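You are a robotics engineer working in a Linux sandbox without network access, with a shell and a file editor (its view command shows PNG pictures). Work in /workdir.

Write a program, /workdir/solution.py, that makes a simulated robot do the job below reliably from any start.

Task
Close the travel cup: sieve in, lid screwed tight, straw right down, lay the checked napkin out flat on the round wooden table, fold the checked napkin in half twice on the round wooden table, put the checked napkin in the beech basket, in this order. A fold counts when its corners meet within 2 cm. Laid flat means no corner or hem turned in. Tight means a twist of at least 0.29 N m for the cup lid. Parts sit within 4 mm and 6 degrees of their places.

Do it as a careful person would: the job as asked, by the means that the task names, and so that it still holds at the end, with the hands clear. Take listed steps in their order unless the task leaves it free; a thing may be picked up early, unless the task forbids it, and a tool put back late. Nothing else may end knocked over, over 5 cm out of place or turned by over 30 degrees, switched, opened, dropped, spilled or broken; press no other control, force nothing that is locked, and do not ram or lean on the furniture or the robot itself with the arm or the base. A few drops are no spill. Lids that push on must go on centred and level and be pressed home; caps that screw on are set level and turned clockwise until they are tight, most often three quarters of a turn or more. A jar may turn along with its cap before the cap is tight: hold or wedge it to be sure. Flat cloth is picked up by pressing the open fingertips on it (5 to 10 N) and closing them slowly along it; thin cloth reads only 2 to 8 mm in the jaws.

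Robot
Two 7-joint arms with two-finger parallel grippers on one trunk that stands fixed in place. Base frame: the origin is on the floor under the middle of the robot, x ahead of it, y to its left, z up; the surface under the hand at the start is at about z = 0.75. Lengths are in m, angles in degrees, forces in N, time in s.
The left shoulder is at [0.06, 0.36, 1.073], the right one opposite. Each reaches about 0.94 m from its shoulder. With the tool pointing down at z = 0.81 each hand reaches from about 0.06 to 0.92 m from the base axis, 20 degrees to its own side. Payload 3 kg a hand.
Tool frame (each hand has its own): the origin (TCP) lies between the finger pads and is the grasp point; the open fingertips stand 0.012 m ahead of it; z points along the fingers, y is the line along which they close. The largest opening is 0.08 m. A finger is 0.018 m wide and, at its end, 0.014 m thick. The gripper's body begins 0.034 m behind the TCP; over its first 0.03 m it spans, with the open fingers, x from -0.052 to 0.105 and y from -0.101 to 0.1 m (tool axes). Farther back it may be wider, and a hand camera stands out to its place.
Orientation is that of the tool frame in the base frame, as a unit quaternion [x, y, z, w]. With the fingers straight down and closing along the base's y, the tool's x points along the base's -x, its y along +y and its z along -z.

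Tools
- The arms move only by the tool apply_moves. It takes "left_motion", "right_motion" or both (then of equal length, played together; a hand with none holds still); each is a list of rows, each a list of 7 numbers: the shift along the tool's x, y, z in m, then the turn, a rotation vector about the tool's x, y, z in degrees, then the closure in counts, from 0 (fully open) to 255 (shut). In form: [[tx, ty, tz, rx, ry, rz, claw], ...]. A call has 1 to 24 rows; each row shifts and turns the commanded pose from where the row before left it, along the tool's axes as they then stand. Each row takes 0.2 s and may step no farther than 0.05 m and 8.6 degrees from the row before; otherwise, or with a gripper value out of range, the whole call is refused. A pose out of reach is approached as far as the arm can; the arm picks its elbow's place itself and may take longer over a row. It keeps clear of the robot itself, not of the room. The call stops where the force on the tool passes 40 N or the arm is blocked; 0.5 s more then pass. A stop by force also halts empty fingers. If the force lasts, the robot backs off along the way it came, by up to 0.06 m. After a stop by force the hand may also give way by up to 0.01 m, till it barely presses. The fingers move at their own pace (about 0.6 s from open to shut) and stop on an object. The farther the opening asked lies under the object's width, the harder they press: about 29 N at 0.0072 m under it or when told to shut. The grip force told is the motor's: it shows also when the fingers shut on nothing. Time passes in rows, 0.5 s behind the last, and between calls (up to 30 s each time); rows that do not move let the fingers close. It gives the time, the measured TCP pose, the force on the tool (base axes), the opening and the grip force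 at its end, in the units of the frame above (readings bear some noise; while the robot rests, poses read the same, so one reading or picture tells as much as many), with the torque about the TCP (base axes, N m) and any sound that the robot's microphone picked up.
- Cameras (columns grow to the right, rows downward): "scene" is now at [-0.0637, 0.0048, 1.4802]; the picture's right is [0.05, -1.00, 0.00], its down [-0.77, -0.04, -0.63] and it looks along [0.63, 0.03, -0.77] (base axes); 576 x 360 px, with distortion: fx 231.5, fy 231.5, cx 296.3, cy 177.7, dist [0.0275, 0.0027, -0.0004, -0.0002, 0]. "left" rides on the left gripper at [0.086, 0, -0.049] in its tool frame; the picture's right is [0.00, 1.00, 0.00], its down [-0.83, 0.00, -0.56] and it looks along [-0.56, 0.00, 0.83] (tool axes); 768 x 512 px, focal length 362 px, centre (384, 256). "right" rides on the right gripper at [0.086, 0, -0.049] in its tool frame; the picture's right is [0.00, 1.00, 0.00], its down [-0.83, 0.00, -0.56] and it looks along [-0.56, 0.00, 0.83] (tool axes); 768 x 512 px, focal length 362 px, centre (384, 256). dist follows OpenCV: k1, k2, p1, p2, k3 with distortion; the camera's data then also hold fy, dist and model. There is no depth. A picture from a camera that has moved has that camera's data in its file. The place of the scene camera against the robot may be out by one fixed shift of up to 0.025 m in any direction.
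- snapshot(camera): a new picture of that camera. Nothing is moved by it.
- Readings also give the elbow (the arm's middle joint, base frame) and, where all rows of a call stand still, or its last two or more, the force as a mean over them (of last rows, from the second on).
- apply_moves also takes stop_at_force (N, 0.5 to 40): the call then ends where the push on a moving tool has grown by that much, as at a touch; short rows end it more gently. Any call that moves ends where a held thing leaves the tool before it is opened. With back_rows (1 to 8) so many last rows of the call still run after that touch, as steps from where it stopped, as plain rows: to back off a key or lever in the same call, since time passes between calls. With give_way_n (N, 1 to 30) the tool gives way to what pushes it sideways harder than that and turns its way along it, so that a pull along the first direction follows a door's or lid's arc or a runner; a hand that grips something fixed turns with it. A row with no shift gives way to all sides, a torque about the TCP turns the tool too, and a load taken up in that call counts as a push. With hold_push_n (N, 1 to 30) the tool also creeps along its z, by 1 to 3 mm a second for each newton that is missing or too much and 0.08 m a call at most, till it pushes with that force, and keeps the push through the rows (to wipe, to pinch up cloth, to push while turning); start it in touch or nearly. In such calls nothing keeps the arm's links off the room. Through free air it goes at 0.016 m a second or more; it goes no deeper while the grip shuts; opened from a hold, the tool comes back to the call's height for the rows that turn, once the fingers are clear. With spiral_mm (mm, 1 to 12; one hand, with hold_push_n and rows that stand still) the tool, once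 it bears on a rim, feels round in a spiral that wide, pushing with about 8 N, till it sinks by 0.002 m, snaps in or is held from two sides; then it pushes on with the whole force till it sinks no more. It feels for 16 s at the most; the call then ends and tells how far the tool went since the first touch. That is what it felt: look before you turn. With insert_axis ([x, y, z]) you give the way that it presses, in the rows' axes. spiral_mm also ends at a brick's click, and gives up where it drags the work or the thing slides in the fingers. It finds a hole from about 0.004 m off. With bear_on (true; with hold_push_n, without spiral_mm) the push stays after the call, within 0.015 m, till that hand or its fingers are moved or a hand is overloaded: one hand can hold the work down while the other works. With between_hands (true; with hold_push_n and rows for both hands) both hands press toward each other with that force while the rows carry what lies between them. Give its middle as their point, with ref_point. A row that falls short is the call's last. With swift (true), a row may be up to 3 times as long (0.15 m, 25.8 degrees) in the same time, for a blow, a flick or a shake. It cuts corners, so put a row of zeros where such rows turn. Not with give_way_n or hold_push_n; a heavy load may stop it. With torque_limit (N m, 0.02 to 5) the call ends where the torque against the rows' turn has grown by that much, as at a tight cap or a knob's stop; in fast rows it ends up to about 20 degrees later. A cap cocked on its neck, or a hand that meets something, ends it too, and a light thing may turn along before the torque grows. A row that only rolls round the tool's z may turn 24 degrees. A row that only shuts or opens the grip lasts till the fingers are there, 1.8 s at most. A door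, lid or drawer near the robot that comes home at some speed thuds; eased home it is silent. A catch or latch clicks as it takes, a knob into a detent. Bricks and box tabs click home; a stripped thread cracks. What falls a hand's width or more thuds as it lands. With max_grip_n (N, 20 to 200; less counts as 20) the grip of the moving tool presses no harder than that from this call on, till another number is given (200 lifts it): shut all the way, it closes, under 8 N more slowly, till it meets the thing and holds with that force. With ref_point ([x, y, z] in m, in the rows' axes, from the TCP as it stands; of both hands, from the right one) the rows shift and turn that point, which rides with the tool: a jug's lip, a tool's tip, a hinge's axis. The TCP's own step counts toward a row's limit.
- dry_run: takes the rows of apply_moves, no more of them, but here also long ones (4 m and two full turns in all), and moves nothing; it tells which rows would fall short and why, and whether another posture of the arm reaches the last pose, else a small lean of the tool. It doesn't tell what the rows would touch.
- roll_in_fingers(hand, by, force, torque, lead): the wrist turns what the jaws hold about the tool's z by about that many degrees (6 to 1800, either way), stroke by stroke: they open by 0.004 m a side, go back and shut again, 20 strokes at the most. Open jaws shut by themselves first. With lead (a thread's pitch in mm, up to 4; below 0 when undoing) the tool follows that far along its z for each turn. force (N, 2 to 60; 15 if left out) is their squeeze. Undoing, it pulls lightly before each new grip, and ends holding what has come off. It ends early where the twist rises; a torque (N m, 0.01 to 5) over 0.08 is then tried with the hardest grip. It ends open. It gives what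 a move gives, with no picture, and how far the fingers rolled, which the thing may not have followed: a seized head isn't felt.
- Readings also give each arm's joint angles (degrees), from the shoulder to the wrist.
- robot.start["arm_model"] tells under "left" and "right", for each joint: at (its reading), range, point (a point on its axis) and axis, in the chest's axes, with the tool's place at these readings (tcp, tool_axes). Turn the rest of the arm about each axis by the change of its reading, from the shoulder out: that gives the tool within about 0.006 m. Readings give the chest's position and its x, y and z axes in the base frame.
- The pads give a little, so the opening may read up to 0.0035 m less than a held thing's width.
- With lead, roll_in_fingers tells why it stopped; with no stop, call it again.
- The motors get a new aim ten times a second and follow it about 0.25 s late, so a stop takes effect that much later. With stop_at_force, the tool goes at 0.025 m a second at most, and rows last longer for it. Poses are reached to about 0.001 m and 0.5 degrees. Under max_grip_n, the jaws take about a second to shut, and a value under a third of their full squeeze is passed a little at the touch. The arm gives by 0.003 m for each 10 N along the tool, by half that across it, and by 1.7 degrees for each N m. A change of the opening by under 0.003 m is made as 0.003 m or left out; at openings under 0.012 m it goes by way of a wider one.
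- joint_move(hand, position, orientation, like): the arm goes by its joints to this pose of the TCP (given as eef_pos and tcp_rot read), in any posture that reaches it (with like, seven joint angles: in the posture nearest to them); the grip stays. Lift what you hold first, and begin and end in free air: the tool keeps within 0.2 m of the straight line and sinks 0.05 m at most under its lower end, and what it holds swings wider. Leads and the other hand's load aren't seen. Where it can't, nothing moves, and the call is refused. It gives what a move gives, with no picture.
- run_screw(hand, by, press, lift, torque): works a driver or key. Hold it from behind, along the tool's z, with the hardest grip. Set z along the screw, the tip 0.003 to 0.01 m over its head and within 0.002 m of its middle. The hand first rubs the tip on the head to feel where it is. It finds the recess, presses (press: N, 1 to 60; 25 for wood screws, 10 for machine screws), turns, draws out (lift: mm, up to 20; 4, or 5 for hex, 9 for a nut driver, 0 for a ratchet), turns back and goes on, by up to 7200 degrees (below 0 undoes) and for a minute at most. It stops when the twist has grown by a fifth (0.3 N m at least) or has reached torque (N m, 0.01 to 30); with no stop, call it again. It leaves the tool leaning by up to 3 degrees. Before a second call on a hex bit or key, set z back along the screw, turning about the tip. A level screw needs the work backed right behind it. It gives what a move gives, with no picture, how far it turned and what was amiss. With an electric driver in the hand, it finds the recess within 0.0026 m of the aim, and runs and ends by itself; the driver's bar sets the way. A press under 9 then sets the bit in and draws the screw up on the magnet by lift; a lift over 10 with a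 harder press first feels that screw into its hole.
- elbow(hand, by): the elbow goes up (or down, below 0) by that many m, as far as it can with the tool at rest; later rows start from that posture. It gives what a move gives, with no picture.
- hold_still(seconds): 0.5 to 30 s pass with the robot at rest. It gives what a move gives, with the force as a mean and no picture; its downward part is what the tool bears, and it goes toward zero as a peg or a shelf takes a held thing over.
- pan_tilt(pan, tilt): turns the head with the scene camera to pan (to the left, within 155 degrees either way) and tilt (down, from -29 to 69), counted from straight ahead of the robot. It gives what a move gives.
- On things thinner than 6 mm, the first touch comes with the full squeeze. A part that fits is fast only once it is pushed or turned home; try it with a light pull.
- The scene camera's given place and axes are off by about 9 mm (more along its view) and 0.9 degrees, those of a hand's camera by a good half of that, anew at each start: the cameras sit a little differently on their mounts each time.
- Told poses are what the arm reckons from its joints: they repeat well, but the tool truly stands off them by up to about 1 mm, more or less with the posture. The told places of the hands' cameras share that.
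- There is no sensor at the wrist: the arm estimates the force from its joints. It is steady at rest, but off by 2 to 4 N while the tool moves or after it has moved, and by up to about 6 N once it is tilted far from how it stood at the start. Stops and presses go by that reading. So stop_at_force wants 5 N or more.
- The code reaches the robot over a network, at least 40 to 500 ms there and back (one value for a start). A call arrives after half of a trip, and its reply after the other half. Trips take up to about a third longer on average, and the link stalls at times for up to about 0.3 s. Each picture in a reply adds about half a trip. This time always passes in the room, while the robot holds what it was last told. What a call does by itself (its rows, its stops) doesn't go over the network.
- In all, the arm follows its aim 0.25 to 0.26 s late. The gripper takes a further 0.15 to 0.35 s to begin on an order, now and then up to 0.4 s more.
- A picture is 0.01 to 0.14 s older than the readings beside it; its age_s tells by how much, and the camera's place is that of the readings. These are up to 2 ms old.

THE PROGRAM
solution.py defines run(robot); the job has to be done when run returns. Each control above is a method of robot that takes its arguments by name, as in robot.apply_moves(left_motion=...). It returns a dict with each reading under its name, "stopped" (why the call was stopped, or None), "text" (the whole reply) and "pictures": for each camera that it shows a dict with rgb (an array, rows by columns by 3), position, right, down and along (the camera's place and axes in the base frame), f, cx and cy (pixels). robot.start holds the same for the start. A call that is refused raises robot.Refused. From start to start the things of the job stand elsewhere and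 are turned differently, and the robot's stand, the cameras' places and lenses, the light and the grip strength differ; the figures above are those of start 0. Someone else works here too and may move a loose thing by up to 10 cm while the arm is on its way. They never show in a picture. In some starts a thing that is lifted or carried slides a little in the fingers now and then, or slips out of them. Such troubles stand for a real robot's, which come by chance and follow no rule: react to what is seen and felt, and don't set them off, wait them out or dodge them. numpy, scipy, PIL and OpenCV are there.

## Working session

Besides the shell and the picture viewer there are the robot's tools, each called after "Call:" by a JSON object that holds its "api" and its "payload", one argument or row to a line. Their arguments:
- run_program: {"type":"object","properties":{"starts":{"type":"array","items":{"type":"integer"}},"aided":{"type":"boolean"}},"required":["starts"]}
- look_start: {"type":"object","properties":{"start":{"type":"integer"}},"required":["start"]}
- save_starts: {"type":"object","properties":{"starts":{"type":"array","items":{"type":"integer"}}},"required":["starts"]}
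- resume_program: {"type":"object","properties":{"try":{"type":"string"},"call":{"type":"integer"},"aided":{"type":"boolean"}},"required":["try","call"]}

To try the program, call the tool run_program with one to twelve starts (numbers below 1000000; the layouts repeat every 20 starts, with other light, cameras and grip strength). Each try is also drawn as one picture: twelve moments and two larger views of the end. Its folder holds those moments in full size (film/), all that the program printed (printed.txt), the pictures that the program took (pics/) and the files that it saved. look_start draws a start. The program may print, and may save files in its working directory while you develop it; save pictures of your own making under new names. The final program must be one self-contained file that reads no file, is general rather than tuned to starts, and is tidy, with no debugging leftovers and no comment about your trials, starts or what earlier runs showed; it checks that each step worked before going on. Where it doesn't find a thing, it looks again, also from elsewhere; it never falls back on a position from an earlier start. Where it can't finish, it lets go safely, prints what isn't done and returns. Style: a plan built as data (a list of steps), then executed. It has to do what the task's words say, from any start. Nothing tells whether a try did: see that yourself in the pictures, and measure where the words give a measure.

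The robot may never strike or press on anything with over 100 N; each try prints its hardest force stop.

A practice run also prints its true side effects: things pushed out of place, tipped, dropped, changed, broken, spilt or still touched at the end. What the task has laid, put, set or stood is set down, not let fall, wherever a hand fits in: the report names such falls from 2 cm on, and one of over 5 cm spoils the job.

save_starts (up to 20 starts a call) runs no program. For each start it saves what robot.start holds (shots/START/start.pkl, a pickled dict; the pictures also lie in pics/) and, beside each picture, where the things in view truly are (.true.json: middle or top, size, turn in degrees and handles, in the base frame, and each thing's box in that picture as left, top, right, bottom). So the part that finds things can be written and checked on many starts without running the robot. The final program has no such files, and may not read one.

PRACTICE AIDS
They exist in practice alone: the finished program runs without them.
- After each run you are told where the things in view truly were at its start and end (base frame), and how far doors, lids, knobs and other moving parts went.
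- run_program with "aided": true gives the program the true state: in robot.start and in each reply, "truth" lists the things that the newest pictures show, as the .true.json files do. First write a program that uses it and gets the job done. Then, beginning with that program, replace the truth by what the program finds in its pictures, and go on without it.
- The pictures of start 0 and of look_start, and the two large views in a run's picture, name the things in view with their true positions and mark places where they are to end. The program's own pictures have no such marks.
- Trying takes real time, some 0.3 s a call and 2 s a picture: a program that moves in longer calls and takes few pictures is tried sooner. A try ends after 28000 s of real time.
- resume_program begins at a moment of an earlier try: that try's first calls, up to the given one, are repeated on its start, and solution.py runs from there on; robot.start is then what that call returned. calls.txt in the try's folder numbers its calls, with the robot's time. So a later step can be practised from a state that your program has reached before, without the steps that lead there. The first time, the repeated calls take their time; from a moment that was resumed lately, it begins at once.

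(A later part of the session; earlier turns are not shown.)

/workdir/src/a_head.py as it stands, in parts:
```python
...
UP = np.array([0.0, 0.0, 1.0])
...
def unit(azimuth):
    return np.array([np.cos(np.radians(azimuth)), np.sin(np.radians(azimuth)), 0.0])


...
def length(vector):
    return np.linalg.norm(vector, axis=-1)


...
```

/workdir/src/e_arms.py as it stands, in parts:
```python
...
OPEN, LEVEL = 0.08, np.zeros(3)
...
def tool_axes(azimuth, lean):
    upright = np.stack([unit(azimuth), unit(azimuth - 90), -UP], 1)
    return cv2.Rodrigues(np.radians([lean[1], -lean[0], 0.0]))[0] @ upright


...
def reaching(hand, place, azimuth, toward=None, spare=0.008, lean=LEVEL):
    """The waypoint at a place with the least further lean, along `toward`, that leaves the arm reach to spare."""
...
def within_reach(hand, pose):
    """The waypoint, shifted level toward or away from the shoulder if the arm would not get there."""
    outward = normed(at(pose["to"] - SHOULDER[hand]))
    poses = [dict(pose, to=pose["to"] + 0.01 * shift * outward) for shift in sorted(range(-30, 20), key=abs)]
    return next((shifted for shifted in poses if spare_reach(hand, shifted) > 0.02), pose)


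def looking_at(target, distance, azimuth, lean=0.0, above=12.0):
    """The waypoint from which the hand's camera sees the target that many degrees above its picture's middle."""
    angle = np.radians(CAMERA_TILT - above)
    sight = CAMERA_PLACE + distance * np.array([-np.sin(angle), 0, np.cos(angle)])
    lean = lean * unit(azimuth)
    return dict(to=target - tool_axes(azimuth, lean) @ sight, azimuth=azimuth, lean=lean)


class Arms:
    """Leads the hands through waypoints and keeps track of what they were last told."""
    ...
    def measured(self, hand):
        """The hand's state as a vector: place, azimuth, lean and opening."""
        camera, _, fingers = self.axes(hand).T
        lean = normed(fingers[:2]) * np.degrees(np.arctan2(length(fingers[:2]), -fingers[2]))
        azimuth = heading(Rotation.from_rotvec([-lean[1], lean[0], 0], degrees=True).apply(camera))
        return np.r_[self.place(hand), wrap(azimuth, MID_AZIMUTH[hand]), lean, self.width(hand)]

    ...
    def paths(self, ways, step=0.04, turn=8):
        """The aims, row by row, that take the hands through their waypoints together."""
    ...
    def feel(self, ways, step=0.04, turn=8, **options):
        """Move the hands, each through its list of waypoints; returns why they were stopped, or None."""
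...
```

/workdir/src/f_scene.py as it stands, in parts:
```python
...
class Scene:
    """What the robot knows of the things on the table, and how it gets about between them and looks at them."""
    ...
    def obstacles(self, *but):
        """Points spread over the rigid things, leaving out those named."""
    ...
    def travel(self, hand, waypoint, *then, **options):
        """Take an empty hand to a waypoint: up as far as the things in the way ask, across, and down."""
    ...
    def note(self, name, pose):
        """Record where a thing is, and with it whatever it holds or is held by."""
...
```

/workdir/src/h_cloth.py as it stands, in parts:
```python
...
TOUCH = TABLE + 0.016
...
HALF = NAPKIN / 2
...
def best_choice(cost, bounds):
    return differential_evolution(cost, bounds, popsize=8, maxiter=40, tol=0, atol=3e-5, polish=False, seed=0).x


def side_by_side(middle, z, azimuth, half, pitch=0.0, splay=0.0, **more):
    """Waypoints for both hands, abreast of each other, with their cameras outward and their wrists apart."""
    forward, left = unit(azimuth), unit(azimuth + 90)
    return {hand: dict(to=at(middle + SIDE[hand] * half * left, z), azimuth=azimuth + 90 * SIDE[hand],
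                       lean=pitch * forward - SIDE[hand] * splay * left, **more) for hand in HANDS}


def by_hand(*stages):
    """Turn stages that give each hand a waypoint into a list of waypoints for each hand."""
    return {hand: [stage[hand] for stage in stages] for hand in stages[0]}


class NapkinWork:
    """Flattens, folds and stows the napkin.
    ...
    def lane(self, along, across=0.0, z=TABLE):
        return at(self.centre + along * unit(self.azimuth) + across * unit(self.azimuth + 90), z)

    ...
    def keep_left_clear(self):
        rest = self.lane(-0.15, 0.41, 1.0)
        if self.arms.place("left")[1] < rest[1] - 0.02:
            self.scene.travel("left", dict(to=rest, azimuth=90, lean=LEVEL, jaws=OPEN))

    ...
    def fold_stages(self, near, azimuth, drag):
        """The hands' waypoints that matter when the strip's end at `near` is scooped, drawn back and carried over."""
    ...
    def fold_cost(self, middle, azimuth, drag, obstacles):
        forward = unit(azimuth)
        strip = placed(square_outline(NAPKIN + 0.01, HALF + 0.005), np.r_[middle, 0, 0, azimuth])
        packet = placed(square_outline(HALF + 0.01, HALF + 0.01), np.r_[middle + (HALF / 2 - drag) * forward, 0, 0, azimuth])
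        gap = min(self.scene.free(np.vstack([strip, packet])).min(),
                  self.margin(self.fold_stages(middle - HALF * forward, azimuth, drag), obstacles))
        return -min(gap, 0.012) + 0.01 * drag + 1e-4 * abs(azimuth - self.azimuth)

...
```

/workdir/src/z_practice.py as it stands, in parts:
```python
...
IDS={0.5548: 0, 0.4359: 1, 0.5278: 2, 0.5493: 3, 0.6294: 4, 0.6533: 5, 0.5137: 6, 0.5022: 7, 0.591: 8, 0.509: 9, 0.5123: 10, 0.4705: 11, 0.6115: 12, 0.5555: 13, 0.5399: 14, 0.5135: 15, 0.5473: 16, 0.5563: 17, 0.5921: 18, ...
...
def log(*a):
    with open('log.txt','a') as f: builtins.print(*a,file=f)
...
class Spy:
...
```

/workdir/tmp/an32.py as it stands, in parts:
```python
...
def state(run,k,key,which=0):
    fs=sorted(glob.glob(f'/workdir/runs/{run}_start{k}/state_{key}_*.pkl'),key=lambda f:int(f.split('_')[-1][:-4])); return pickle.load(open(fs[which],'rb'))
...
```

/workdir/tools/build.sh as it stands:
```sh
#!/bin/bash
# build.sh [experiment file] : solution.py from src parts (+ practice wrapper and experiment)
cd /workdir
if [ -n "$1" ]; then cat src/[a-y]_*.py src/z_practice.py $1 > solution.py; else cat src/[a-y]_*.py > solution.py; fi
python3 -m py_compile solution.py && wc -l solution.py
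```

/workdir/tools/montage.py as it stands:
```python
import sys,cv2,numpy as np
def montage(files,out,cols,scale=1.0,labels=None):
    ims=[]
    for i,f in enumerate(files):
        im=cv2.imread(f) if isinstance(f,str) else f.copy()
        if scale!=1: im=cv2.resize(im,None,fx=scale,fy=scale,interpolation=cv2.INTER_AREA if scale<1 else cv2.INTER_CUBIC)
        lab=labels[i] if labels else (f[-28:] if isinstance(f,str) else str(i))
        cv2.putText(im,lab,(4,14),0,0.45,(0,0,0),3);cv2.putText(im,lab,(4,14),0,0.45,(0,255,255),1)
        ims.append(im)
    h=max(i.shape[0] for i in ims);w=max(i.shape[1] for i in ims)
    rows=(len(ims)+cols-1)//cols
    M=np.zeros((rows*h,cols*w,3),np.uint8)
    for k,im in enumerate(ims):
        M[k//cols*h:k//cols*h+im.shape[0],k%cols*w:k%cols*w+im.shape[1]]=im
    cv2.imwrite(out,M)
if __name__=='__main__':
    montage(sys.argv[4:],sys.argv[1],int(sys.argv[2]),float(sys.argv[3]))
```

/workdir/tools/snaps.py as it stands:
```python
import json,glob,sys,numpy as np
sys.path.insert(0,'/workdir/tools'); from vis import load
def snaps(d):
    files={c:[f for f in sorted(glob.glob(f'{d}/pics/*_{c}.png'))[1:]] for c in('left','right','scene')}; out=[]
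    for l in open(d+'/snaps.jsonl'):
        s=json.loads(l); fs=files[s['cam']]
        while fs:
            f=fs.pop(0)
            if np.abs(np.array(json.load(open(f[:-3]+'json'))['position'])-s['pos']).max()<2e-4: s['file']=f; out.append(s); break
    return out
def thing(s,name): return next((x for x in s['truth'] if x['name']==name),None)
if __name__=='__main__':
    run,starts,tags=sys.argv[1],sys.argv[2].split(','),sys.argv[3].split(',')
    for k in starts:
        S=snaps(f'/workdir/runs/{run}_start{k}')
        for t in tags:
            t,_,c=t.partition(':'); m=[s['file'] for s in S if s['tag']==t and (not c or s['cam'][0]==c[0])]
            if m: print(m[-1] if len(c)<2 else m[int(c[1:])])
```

```bash
cd /workdir; cat > tmp/x34.py <<'EOF'
def run(robot):
    sid=IDS.get(robot.start['left_eef_pos'][0],0); spy=Spy(robot,sid); arms=Arms(spy); sc=Scene(arms); O=spy.O; n=NapkinWork(arms,sc)
    for k,p in dict(table=(.833,-.381,.75),tray=(.656,-.101,.761),basket=(.651,-.656,.788),cup=(.611,-.141,.874),sieve=(.708,-.143,.793),lid=(.611,-.054,.784),straw=(.711,-.056,.944)).items(): sc.note(k,np.r_[p+O,0,0,0])
    n.centre=np.array((.549,-.365,.75))+O
    def dry(tag,ways):
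        P=arms.paths(ways,0.06,20); r=robot.dry_run(**{h+'_motion':list(map(arms.row,p,p[1:]))[:24] for h,p in P.items()})
        log('DRY',tag,len(next(iter(P.values())))-1,' '.join(l for l in r['text'].split('\n'))[:420])
    def jm(way,like):
        try:
            arms.state=spy.joint_move(hand='right',position=list(map(float,way['to'])),orientation=Rotation.from_matrix(tool_axes(way['azimuth'],way['lean'])).as_quat().tolist(),like=like); arms.aim['right']=arms.measured('right')
        except robot.Refused as e: log('REFUSED',str(e)[:200])
    def el(by):
        try: arms.state=spy.elbow(hand='right',by=by)
        except robot.Refused as e: log('REFUSED',str(e)[:200])
        log('ELBOW',by,arms.state['right_elbow'])
    try:
        ob=sc.obstacles(); ob=ob[length((ob-n.centre)[:,:2])<.3]; ob=ob[ob[:,2]<.91]
        c=best_choice(lambda c:n.fold_cost(n.lane(c[0],c[1]),c[2],c[3],ob),[(-0.04,0.06),(-0.09,0.09),(-12,12),(0,0.2)]); log('choice',np.round(c,3))
        az=c[2]; near=n.lane(c[0],c[1])-HALF*unit(az); St=n.fold_stages(near,az,c[3]); half=HALF/2-.013
        first=lambda z,sp:{h:dict(reaching(h,w['to'],w['azimuth'],None,.004,w['lean']),jaws=OPEN) for h,w in side_by_side(near+.036*unit(az),z,az,half,0,sp).items()}
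        n.keep_left_clear(); look=within_reach('right',dict(looking_at(n.lane(0),.42,180,24,10),jaws=OPEN))
        for v in('none','elbow at look','elbow at hover','jm'):
            log('VARIANT',v); sc.travel('right',look)
            if v!='none': el(.3)
            log('elbow',arms.state['right_elbow'])
            if v=='elbow at look': el(-.12); el(-.08)
            if v=='jm':
                high=dict(first(1.0,0)['right']); high['to']=high['to']+(.06,-.05,0); sc.travel('right',high); jm(high,[-85,40,55,145,-80,40,-41]); log('elbow',arms.state['right_elbow'])
            sc.travel('right',first(.85,0)['right'])
            if v=='elbow at hover': el(-.12); el(-.08)
            log('elbow',arms.state['right_elbow'])
            arms.feel({'left':[dict(first(.85,8)['left'],by=.06*unit(90))]})
            dry('fold',by_hand(first(.85,0),first(TOUCH,0),*St[1:]))
            arms.feel({'left':[dict(by=.2*unit(110)+.08*UP)]})
    except Exception: log(traceback.format_exc())
EOF
tools/build.sh tmp/x34.py
```

```text
1709 solution.py
```

Call:
{"api": "run_program", "payload": {
  "starts": [0,10],
  "aided": true
}}

```text
start 0: the program ran to its end; ended at 66 s after 29 calls; force stops 0; side effects: none; picture: runs/034_start0/film.png
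truly, at the start (base frame, m): travel cup middle [0.611, -0.141, 0.814], turned -90.0 degrees; pip sieve middle [0.708, -0.143, 0.773], turned -90.0 degrees; drinking straw middle [0.711, -0.056, 0.849], turned -90.0 degrees; cup lid middle [0.611, -0.054, 0.774], turned -90.0 degrees; checked napkin middle [0.548, -0.379, 0.767], its own corners [[0.65, -0.32, 0.752], [0.642, -0.41, 0.751], [0.563, -0.534, 0.751], [0.457, -0.339, 0.752]], 32% lying open; round wooden table top [0.833, -0.381, 0.75], turned -90.0 degrees; beech basket inside top [0.651, -0.656, 0.755], turned -90.0 degrees; cup tray middle [0.656, -0.101, 0.772], turned -90.0 degrees
truly, at the end (base frame, m): travel cup middle [0.611, -0.141, 0.814], turned -90.0 degrees; pip sieve middle [0.708, -0.143, 0.773], turned -90.0 degrees; drinking straw middle [0.711, -0.056, 0.849], turned -90.0 degrees; cup lid middle [0.611, -0.054, 0.774], turned -90.0 degrees; checked napkin middle [0.548, -0.379, 0.767], its own corners [[0.65, -0.32, 0.752], [0.642, -0.41, 0.751], [0.563, -0.534, 0.751], [0.457, -0.339, 0.752]], 32% lying open; round wooden table top [0.833, -0.381, 0.75], turned -90.0 degrees; beech basket middle [0.651, -0.656, 0.77], turned -90.0 degrees; cup tray middle [0.656, -0.101, 0.772], turned -90.0 degrees

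start 10: the program ran to its end; ended at 70 s after 29 calls; force stops 0; side effects: none; picture: runs/034_start10/film.png
truly, at the start (base frame, m): travel cup middle [0.511, -0.041, 0.814], turned -90.0 degrees; pip sieve middle [0.608, -0.043, 0.773], turned -90.0 degrees; drinking straw middle [0.611, 0.044, 0.849], turned -90.0 degrees; cup lid middle [0.511, 0.046, 0.774], turned -90.0 degrees; checked napkin middle [0.448, -0.279, 0.767], its own corners [[0.55, -0.22, 0.752], [0.542, -0.31, 0.751], [0.463, -0.434, 0.751], [0.357, -0.239, 0.752]], 32% lying open; round wooden table top [0.733, -0.281, 0.75], turned -90.0 degrees; beech basket inside top [0.551, -0.556, 0.755], turned -90.0 degrees; cup tray middle [0.556, -0.001, 0.772], turned -90.0 degrees
truly, at the end (base frame, m): travel cup middle [0.511, -0.041, 0.814], turned -90.0 degrees; pip sieve middle [0.608, -0.043, 0.773], turned -90.0 degrees; drinking straw middle [0.611, 0.044, 0.849], turned -90.0 degrees; cup lid middle [0.511, 0.046, 0.774], turned -90.0 degrees; checked napkin middle [0.448, -0.279, 0.767], its own corners [[0.55, -0.22, 0.752], [0.542, -0.31, 0.751], [0.463, -0.434, 0.751], [0.357, -0.239, 0.752]], 32% lying open; round wooden table top [0.733, -0.281, 0.75], turned -90.0 degrees; beech basket middle [0.551, -0.556, 0.77], turned -90.0 degrees; cup tray middle [0.556, -0.001, 0.772], turned -90.0 degrees
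```

```bash
cd /workdir; for k in 0 10; do sed 's/<_run_code<_run_module_as_main//; s/_run_code<_run_module_as_main//; s/ F\[[^]]*\] T[-0-9.]* w[0-9.]* g[0-9]*//' runs/034_start$k/log.txt | cut -c1-330; done
```

```text
choice [-0.009  0.029  0.022  0.114]
VARIANT none
#1 t5 travel r[606,-365,1090] q[-1,15,1,94,0,96,0] 
elbow [0.2199, -0.3621, 1.358]
#2 t9 travel r[410,-406,850] q[-4,-4,-4,165,-1,19,-97] 
elbow [0.122, -0.37, 1.3941]
#3 t12  l[411,-206,850] q[36,37,23,106,-16,34,-23] 
DRY fold 13 left hand would fall short: row 1, 2 (row 1: the arm would meet the other arm; short by 0.009 m and 1.0 degrees; another posture of the arm reaches the last pose)
#4 t14  l[343,-19,930] q[17,-2,36,146,13,29,-48] 
VARIANT elbow at look
#5 t18 travel r[606,-364,1090] q[-1,15,1,94,0,96,0] 
#6 t19 el r[606,-365,1090] q[-1,15,1,94,0,96,0]  right hand out of reach, approached as far as the arm can: row 1
ELBOW 0.3 [0.219, -0.3622, 1.3581]
elbow [0.219, -0.3622, 1.3581]
#7 t22 el r[606,-365,1090] q[-61,58,94,90,-45,113,34] 
ELBOW -0.12 [0.261, -0.5511, 1.2449]
#8 t23 el r[606,-364,1090] q[-56,79,110,88,-62,128,44] 
ELBOW -0.08 [0.2959, -0.568, 1.16]
#9 t27 travel r[411,-406,850] q[-111,82,87,157,-90,81,-44] 
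elbow [0.024, -0.6818, 1.1149]
#10 t29  l[411,-207,850] q[34,38,25,105,-18,35,-22] 
DRY fold 13 every row is in reach
#11 t30  l[343,-18,930] q[14,-2,39,146,13,29,-48] 
VARIANT elbow at hover
#12 t34 travel r[606,-365,1090] q[-61,54,91,90,-41,111,32] 
#13 t36 el r[606,-364,1090] q[-30,17,35,94,-8,96,6]  right hand out of reach, approached as far as the arm can: row 1
ELBOW 0.3 [0.2211, -0.4, 1.3548]
elbow [0.2211, -0.4, 1.3548]
#14 t40 travel r[410,-406,851] q[-34,-4,28,164,6,19,-101] 
#15 t43 el r[411,-405,850] q[-85,-49,92,158,74,52,-146] 
ELBOW -0.12 [0.1221, -0.114, 1.2781]
#16 t44 el r[411,-405,850] q[-85,-60,93,157,80,61,-148]  right hand out of reach, approached as far as the arm can: row 1
ELBOW -0.08 [0.117, -0.079, 1.2301]
elbow [0.117, -0.079, 1.2301]
#17 t46  l[388,-144,876] q[27,26,29,121,-14,30,-25]  left hand out of reach, approached as far as the arm can: row 5 (row 5: the arm would meet the other arm; short by 0.036 m and 0.0 degrees)
DRY fold 15 left hand would fall short: row 1, 2, 3, 4 (row 1: the arm would meet the other arm; short by 0.043 m and 3.0 degrees; another posture of the arm reaches the last pose)
#18 t48  l[320,44,956] q[17,-18,34,156,27,36,-60] 
VARIANT jm
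#19 t52 travel r[606,-366,1090] q[-121,-64,82,89,49,117,-38] 
#20 t54 el r[606,-365,1090] q[-156,-16,152,94,6,96,-5]  right hand out of reach, approached as far as the arm can: row 1
ELBOW 0.3 [0.2198, -0.3309, 1.356]
elbow [0.2198, -0.3309, 1.356]
#21 t58 travel r[471,-455,1000] q[-138,28,125,146,-28,53,-82] 
#22 t60 jm r[471,-456,1000] q[-108,75,108,141,-67,89,-55] 
elbow [0.042, -0.667, 1.1818]
#23 t62 travel r[411,-405,850] q[-110,76,87,157,-87,76,-45] 
elbow [0.0289, -0.677, 1.146]
#24 t64  l[411,-207,850] q[32,38,28,105,-21,35,-20] 
DRY fold 13 every row is in reach
#25 t66  l[342,-19,930] q[9,-2,44,146,13,30,-48] 
choice [ 0.031 -0.045  0.027  0.021]
VARIANT none
#1 t4 travel r[606,-365,1090] q[6,-2,4,115,4,90,9] 
elbow [0.132, -0.347, 1.3909]
#2 t8 travel r[451,-479,850] q[6,-12,-12,172,-6,25,-90] 
elbow [0.0762, -0.3761, 1.399]
#3 t12  l[452,-279,850] q[38,30,23,118,-15,28,-20] 
DRY fold 12 left hand would fall short: row 1 (row 1: the arm would meet the other arm; short by 0.006 m and 1.0 degrees; another posture of the arm reaches the last pose) right hand would fall short: row 3 (row 3: the arm would meet the robot's body; short by 0.038 m and 2.0 degrees; another posture of the arm reaches the last 
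#4 t15  l[384,-92,930] q[25,-12,34,156,23,29,-50] 
VARIANT elbow at look
#5 t19 travel r[606,-365,1090] q[6,-2,4,115,4,90,9] 
#6 t19 el r[606,-365,1090] q[6,-2,4,115,4,90,9]  right hand out of reach, approached as far as the arm can: row 1
ELBOW 0.3 [0.1318, -0.3462, 1.391]
elbow [0.1318, -0.3462, 1.391]
#7 t23 el r[606,-365,1090] q[-90,-52,77,112,40,108,-26] 
ELBOW -0.12 [0.141, -0.121, 1.2808]
#8 t24 el r[606,-365,1090] q[-92,-59,75,111,44,112,-30]  right hand out of reach, approached as far as the arm can: row 1
ELBOW -0.08 [0.1499, -0.104, 1.2539]
#9 t28 travel r[452,-479,850] q[-70,-45,85,166,68,51,-139] 
elbow [0.064, -0.1279, 1.3031]
#10 t30  l[447,-269,855] q[34,28,27,121,-18,28,-18]  left hand out of reach, approached as far as the arm can: row 6 (row 6: the arm would meet the other arm; short by 0.014 m and 0.0 degrees)
DRY fold 13 left hand would fall short: row 1, 2, 3 (row 1: the arm would meet the other arm; short by 0.036 m and 4.0 degrees; another posture of the arm reaches the last pose)
#11 t31  l[379,-80,935] q[24,-16,35,158,26,30,-53] 
VARIANT elbow at hover
#12 t35 travel r[606,-365,1090] q[-92,-59,75,111,44,112,-30] 
#13 t37 el r[606,-365,1090] q[-66,-6,73,115,9,91,5]  right hand out of reach, approached as far as the arm can: row 1
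ELBOW 0.3 [0.127, -0.3162, 1.3899]
elbow [0.127, -0.3162, 1.3899]
#14 t41 travel r[451,-479,850] q[-37,-14,40,172,22,26,-109] 
#15 t43 el r[452,-479,850] q[-71,-50,87,166,71,56,-141] 
ELBOW -0.12 [0.0602, -0.106, 1.2791]
#16 t44 el r[451,-479,850] q[-72,-64,89,165,78,69,-144] 
ELBOW -0.08 [0.051, -0.0642, 1.2111]
elbow [0.051, -0.0642, 1.2111]
#17 t46  l[428,-217,877] q[32,17,27,133,-8,25,-25]  left hand out of reach, approached as far as the arm can: row 5 (row 5: the arm would meet the other arm; short by 0.035 m and 0.0 degrees)
DRY fold 14 left hand would fall short: row 1, 2, 3, 4 (row 1: the arm would meet the other arm; short by 0.043 m and 3.0 degrees; another posture of the arm reaches the last pose)
#18 t48  l[360,-29,957] q[32,-30,26,166,28,37,-56] 
VARIANT jm
#19 t52 travel r[606,-365,1090] q[-96,-69,71,110,50,120,-36] 
#20 t54 el r[606,-365,1090] q[-74,-12,80,115,13,92,1]  right hand out of reach, approached as far as the arm can: row 1
ELBOW 0.3 [0.124, -0.2881, 1.3851]
elbow [0.124, -0.2881, 1.3851]
#21 t58 travel r[511,-529,1000] q[-40,-32,30,158,19,53,-116] 
#22 t62 jm r[511,-530,1000] q[-116,78,113,152,-64,90,-51] 
elbow [-0.0042, -0.6651, 1.17]
#23 t65 travel r[451,-480,849] q[-123,28,104,168,-52,37,-59] 
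elbow [0.056, -0.5121, 1.3621]
#24 t68  l[451,-280,850] q[36,30,25,118,-17,28,-19] 
DRY fold 12 right hand would fall short: row 3 (row 3: the arm would meet the robot's body; short by 0.042 m and 2.0 degrees; another posture of the arm reaches the last pose)
#25 t70  l[383,-92,930] q[24,-13,36,156,24,29,-51] 
```

```bash
cd /workdir; grep -n "robot's body" runs/03[0-2]_start*/log.txt | sed 's/ F\[[^]]*\] T[-0-9.]* w[0-9.]* g[0-9]*//g' | cut -c1-300 | head; echo; sed -n '/STEP fold the napkin once/,$p' runs/032_start10/log.txt | sed 's/ F\[[^]]*\] T[-0-9.]* w[0-9.]* g[0-9]*//g' | cut -c1-250 | head -60; grep -n "DRY" runs/034_start10/log.txt | head -1
```

```text
STEP fold the napkin once 212
#213 t368 travel<land<slide r[504,-368,835] 
#214 t369 land<slide<fold_once r[504,-368,767] 
#215 t370 land<slide<fold_once r[503,-367,764] 
#216 t372 slide<fold_once<_run_code r[434,-367,763] 
#217 t373 slide<fold_once<_run_code r[433,-367,820] 
#218 t376 travel<look<fold_once r[606,-367,1091] 
#219 PIC right look<fold_once<_run_code [[658,-201,751],[649,-529,751],[333,-531,730],[345,-208,724]] 0.99 0.755
#220 t379 travel<look<fold_once r[562,-366,1142] 
#221 PIC right look<fold_once<_run_code [[658,-201,751],[649,-529,751],[333,-531,730],[345,-208,724]] 0.99 0.755
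#222 t386 travel<land<take_up r[487,-521,836] 
#223 t390 travel<land<take_up l[493,-212,835] 
#224 t392 land<take_up<fold_once l[492,-212,767] r[488,-522,767] 
#225 t393 land<take_up<fold_once l[493,-212,763] r[487,-521,764] 
#226 t397 take_up<fold_once<_run_code l[493,-213,763] r[487,-521,764] 
#227 t398 take_up<fold_once<_run_code l[492,-211,774] r[488,-521,779] 
#228 t402 fold_once<_run_code<_run_module_as_main l[586,-212,923] r[586,-520,923] 
#229 t404 fold_once<_run_code<_run_module_as_main l[585,-211,922] r[586,-520,923] 
#230 t408 fold_once<_run_code<_run_module_as_main l[418,-211,773] r[420,-519,773] 
#231 t410 fold_once<_run_code<_run_module_as_main l[385,-210,801] r[387,-519,801] 
#232 t412 lift_off<fold_once<_run_code l[367,-176,941] r[366,-553,940] 
#233 t414 travel<keep_left_clear<look l[401,43,1001] 
#234 t418 travel<look<is_folded_once r[529,-366,1011] 
#235 PIC right look<is_folded_once<_run_code [[569,-205,751],[537,-539,751],[558,-537,755],[559,-202,751]] 0.51 0.777
SAY F1 [[-10,3],[21,2]]
STEP fold the napkin twice 235
#236 t427 travel<land<slide r[486,-365,860] 
#237 t428 travel<land<slide r[480,-365,835] 
#238 t430 land<slide<turn_strip r[481,-365,766] 
#239 t431 land<slide<turn_strip r[481,-365,764] 
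#240 t436 slide<turn_strip<fold_twice r[570,-403,764] 
#241 t438 slide<turn_strip<fold_twice r[580,-408,764] 
#242 t439 slide<turn_strip<fold_twice r[581,-408,820] 
#243 t443 travel<look<fold_twice r[606,-367,1090] 
#244 PIC right look<fold_twice<_run_code [[743,-488,751],[411,-475,751],[415,-496,756],[747,-479,751]] 0.5 0.777
#245 t448 travel<land<take_up r[448,-482,834] 
#246 t451 travel<land<take_up l[437,-275,868]  left hand out of reach, approached as far as the arm can: row 11 (row 11: the arm would meet the other arm; short by 0.035 m and 0.0 degrees)
Traceback (most recent call last):
  File "solution.py", line 1149, in land
    self.scene.travel(hand, dict(spot, z=TABLE + 0.085))
    ~~~~~~~~~~~~~~~~~^^^^^^^^^^^^^^^^^^^^^^^^^^^^^^^^^^^
  File "solution.py", line 719, in travel
    arms.go(hand, *way, goal, *then, **options)
    ~~~~~~~^^^^^^^^^^^^^^^^^^^^^^^^^^^^^^^^^^^^
  File "solution.py", line 645, in go
    self.move({hand: way}, **options)
    ~~~~~~~~~^^^^^^^^^^^^^^^^^^^^^^^^
  File "solution.py", line 642, in move
    raise Failed(f"the {hand} hand fell short of its place")
<run_path>.Failed: the left hand fell short of its place

SAY Could not fold the napkin twice: the left hand fell short of its place
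#247 t454 let_go<_run_code<_run_module_as_main l[438,-276,879] r[448,-483,879] 
SAY undone 3 t 454
8:DRY fold 12 left hand would fall short: row 1 (row 1: the arm would meet the other arm; short by 0.006 m and 1.0 degrees; another posture of the arm reaches the last pose) right hand would fall short: row 3 (row 3: the arm would meet the robot's body; short by 0.038 m and 2.0 degrees; another posture of the arm reaches the last pose)
```

View /workdir/runs/034_start10/film.png

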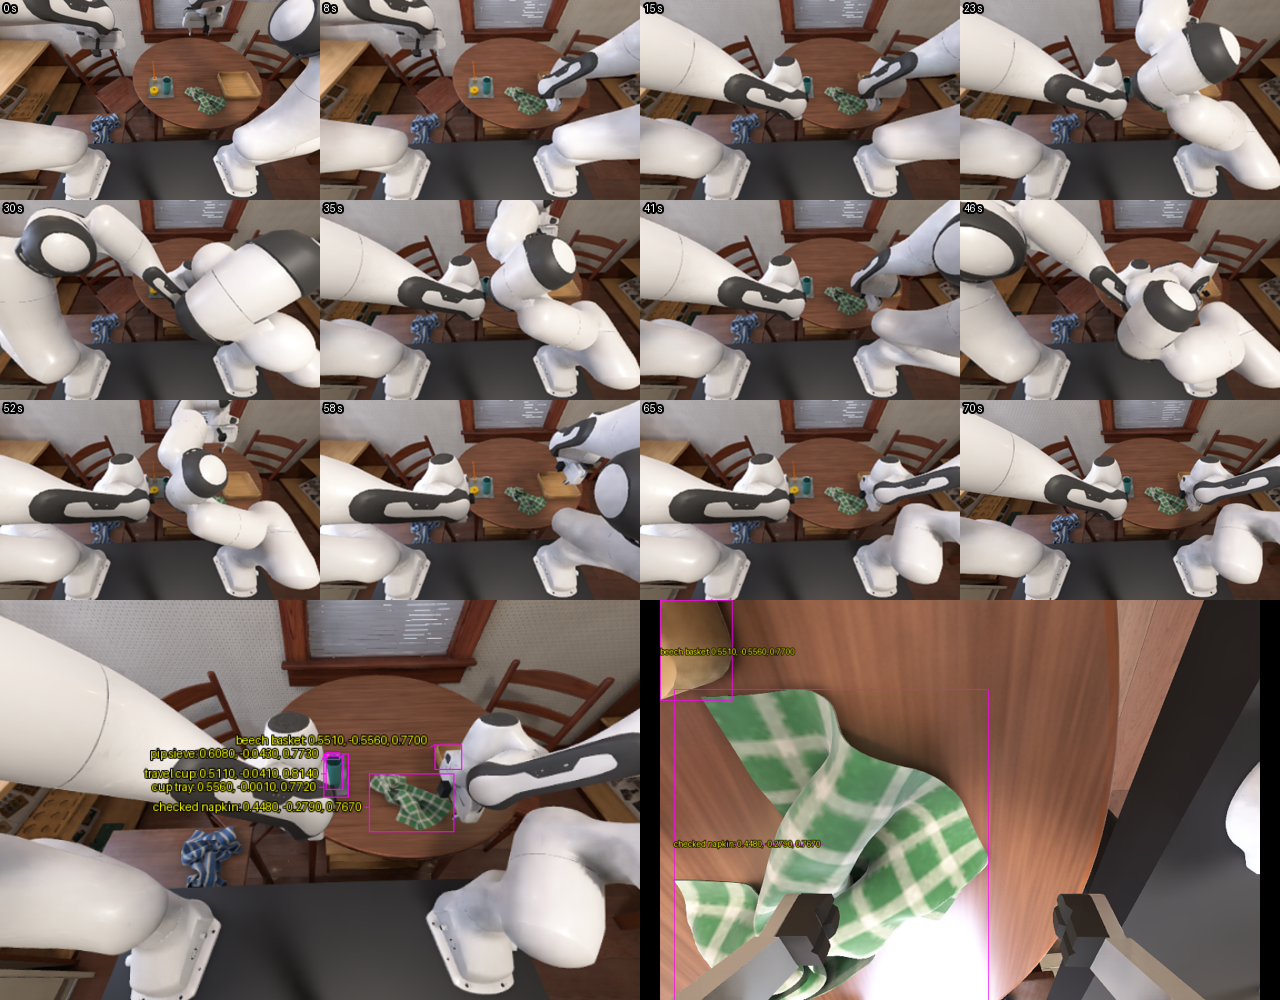

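```bash
cd /workdir; grep -h "SAY F2\|SAY IN\|SAY F1" runs/032_start*/log.txt /dev/null -H | sed 's/runs.032_//; s/.log.txt:SAY//' | cut -c1-140; cat tools/pics.py
```

```text
start1 F1 [[-3,-1],[13,3]]
start1 F2 29 [1,-2,1],[-2,17,11],[-23,-3,6] 0.769 [601,-423]
start1 IN 35 [-1,-3,0],[3,7,21],[-16,-10,30] 0.786 [725,-730]
start1 IN 26 [0,-1,0],[3,7,14],[-16,-11,17] 0.774 [733,-735]
start10 F1 [[-10,3],[21,2]]
start15 F1 [[-5,0],[21,3]]
start15 F2 40 [-6,-7,0],[-15,16,5],[-37,-11,11] 0.771 [580,-355]
start15 IN 46 [-1,7,1],[-1,18,19],[-31,-9,32] 0.788 [734,-742]
start15 IN 41 [0,3,1],[-3,21,12],[-27,-10,24] 0.78 [739,-746]
start2 F1 [[-65,-26],[-2,-7]]
start3 F1 [[-29,-15],[-16,-2]]
import sys,subprocess; sys.path.insert(0,'/workdir/tools')
from snaps import snaps
# pics.py RUN cols scale start:call,call ...
run,cols,scale=sys.argv[1:4]; fs=[]
for a in sys.argv[4:]:
    k,c=a.split(':'); S=snaps(f'/workdir/runs/{run}_start{k}')
    for x in c.split(','):
        if x.isdigit(): fs+=[s['file'] for s in S if s['call']==int(x)]
        else:
            t,_,i=x.partition('@'); m=[s['file'] for s in S if t in s['tag']]
            fs+=m if not i else [m[int(i)]] if -len(m)<=int(i)<len(m) else []
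subprocess.run(['python3','/workdir/tools/montage.py','/workdir/tmp/m.png',cols,scale]+fs)
```

```bash
cd /workdir; python3 tools/pics.py 032 3 0.8 1:is_folded_twice,is_stowed 15:is_folded_twice,is_stowed; sed -n '/STEP put the napkin/,$p' runs/032_start1/log.txt | cut -c1-200
```

```text
STEP put the napkin in the basket 229
#230 t454 travel<stow<_run_code r[647,-619,1068] F[1,2,2] T0.17 w0.0799 g0 
#231 PIC right stow<_run_code<_run_module_as_main [[602,-425,752],[599,-406,762],[578,-426,757],[601,-423,751]] 0.26 0.769
#232 t458 travel<land<take_up r[578,-397,836] F[0,1,1] T0.06 w0.0742 g0 
#233 t459 land<take_up<scoop r[577,-397,769] F[1,1,2] T0.11 w0.0742 g0 
#234 t461 land<take_up<scoop r[578,-397,764] F[0,1,5] T0.12 w0.0738 g0 
#235 t466 take_up<scoop<stow r[554,-373,764] F[1,-2,13] T0.05 w0.0043 g19 
#236 t467 take_up<scoop<stow r[552,-372,776] F[2,0,0] T0.11 w0.004 g30 
#237 t470 stow<_run_code<_run_module_as_main r[493,-316,978] F[0,0,0] T-0.04 w0.004 g30 
#238 t476 stow<_run_code<_run_module_as_main r[561,-567,956] F[1,2,2] T0.03 w0.004 g31 
#239 t480 stow<_run_code<_run_module_as_main r[692,-697,785] F[2,1,0] T-0.03 w0.004 g30 
#240 t483 stow<_run_code<_run_module_as_main r[710,-717,850] F[1,-1,-1] T0.01 w0.0605 g0 
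#241 t486 travel<is_stowed<_run_code r[648,-639,1038] F[1,0,1] T0.04 w0.0605 g0 
#242 PIC right is_stowed<_run_code<_run_module_as_main [[724,-733,756],[728,-723,777],[709,-740,786],[725,-730,756]] 0.26 0.786
SAY IN 35 [-1,-3,0],[3,7,21],[-16,-10,30] 0.786 [725,-730]
STEP pat the napkin in the basket 242
#243 t490 travel<land<pat r[674,-680,836] F[1,0,-1] T-0.01 w0.0047 g0 
#244 t491 land<pat<_run_code r[674,-680,775] F[0,1,0] T0.01 w0.0047 g0 
#245 t492 land<pat<_run_code r[675,-680,771] F[-1,1,6] T0.03 w0.0047 g0 
#246 t495 pat<_run_code<_run_module_as_main r[701,-707,771] F[0,1,5] T0.09 w0.0799 g0 
#247 PIC right pat<_run_code<_run_module_as_main [[733,-736,756],[739,-729,761],[717,-746,773],[733,-735,755]] 0.26 0.774
#248 t497 pat<_run_code<_run_module_as_main r[701,-707,829] F[2,1,0] T0.01 w0.0796 g0 
#249 t500 travel<is_stowed<_run_code r[648,-639,1038] F[2,0,0] T0.05 w0.0796 g0 
#250 PIC right is_stowed<_run_code<_run_module_as_main [[733,-736,756],[736,-728,770],[717,-746,773],[733,-735,756]] 0.26 0.774
SAY IN 26 [0,-1,0],[3,7,14],[-16,-11,17] 0.774 [733,-735]
SAY undone 0 t 500
```

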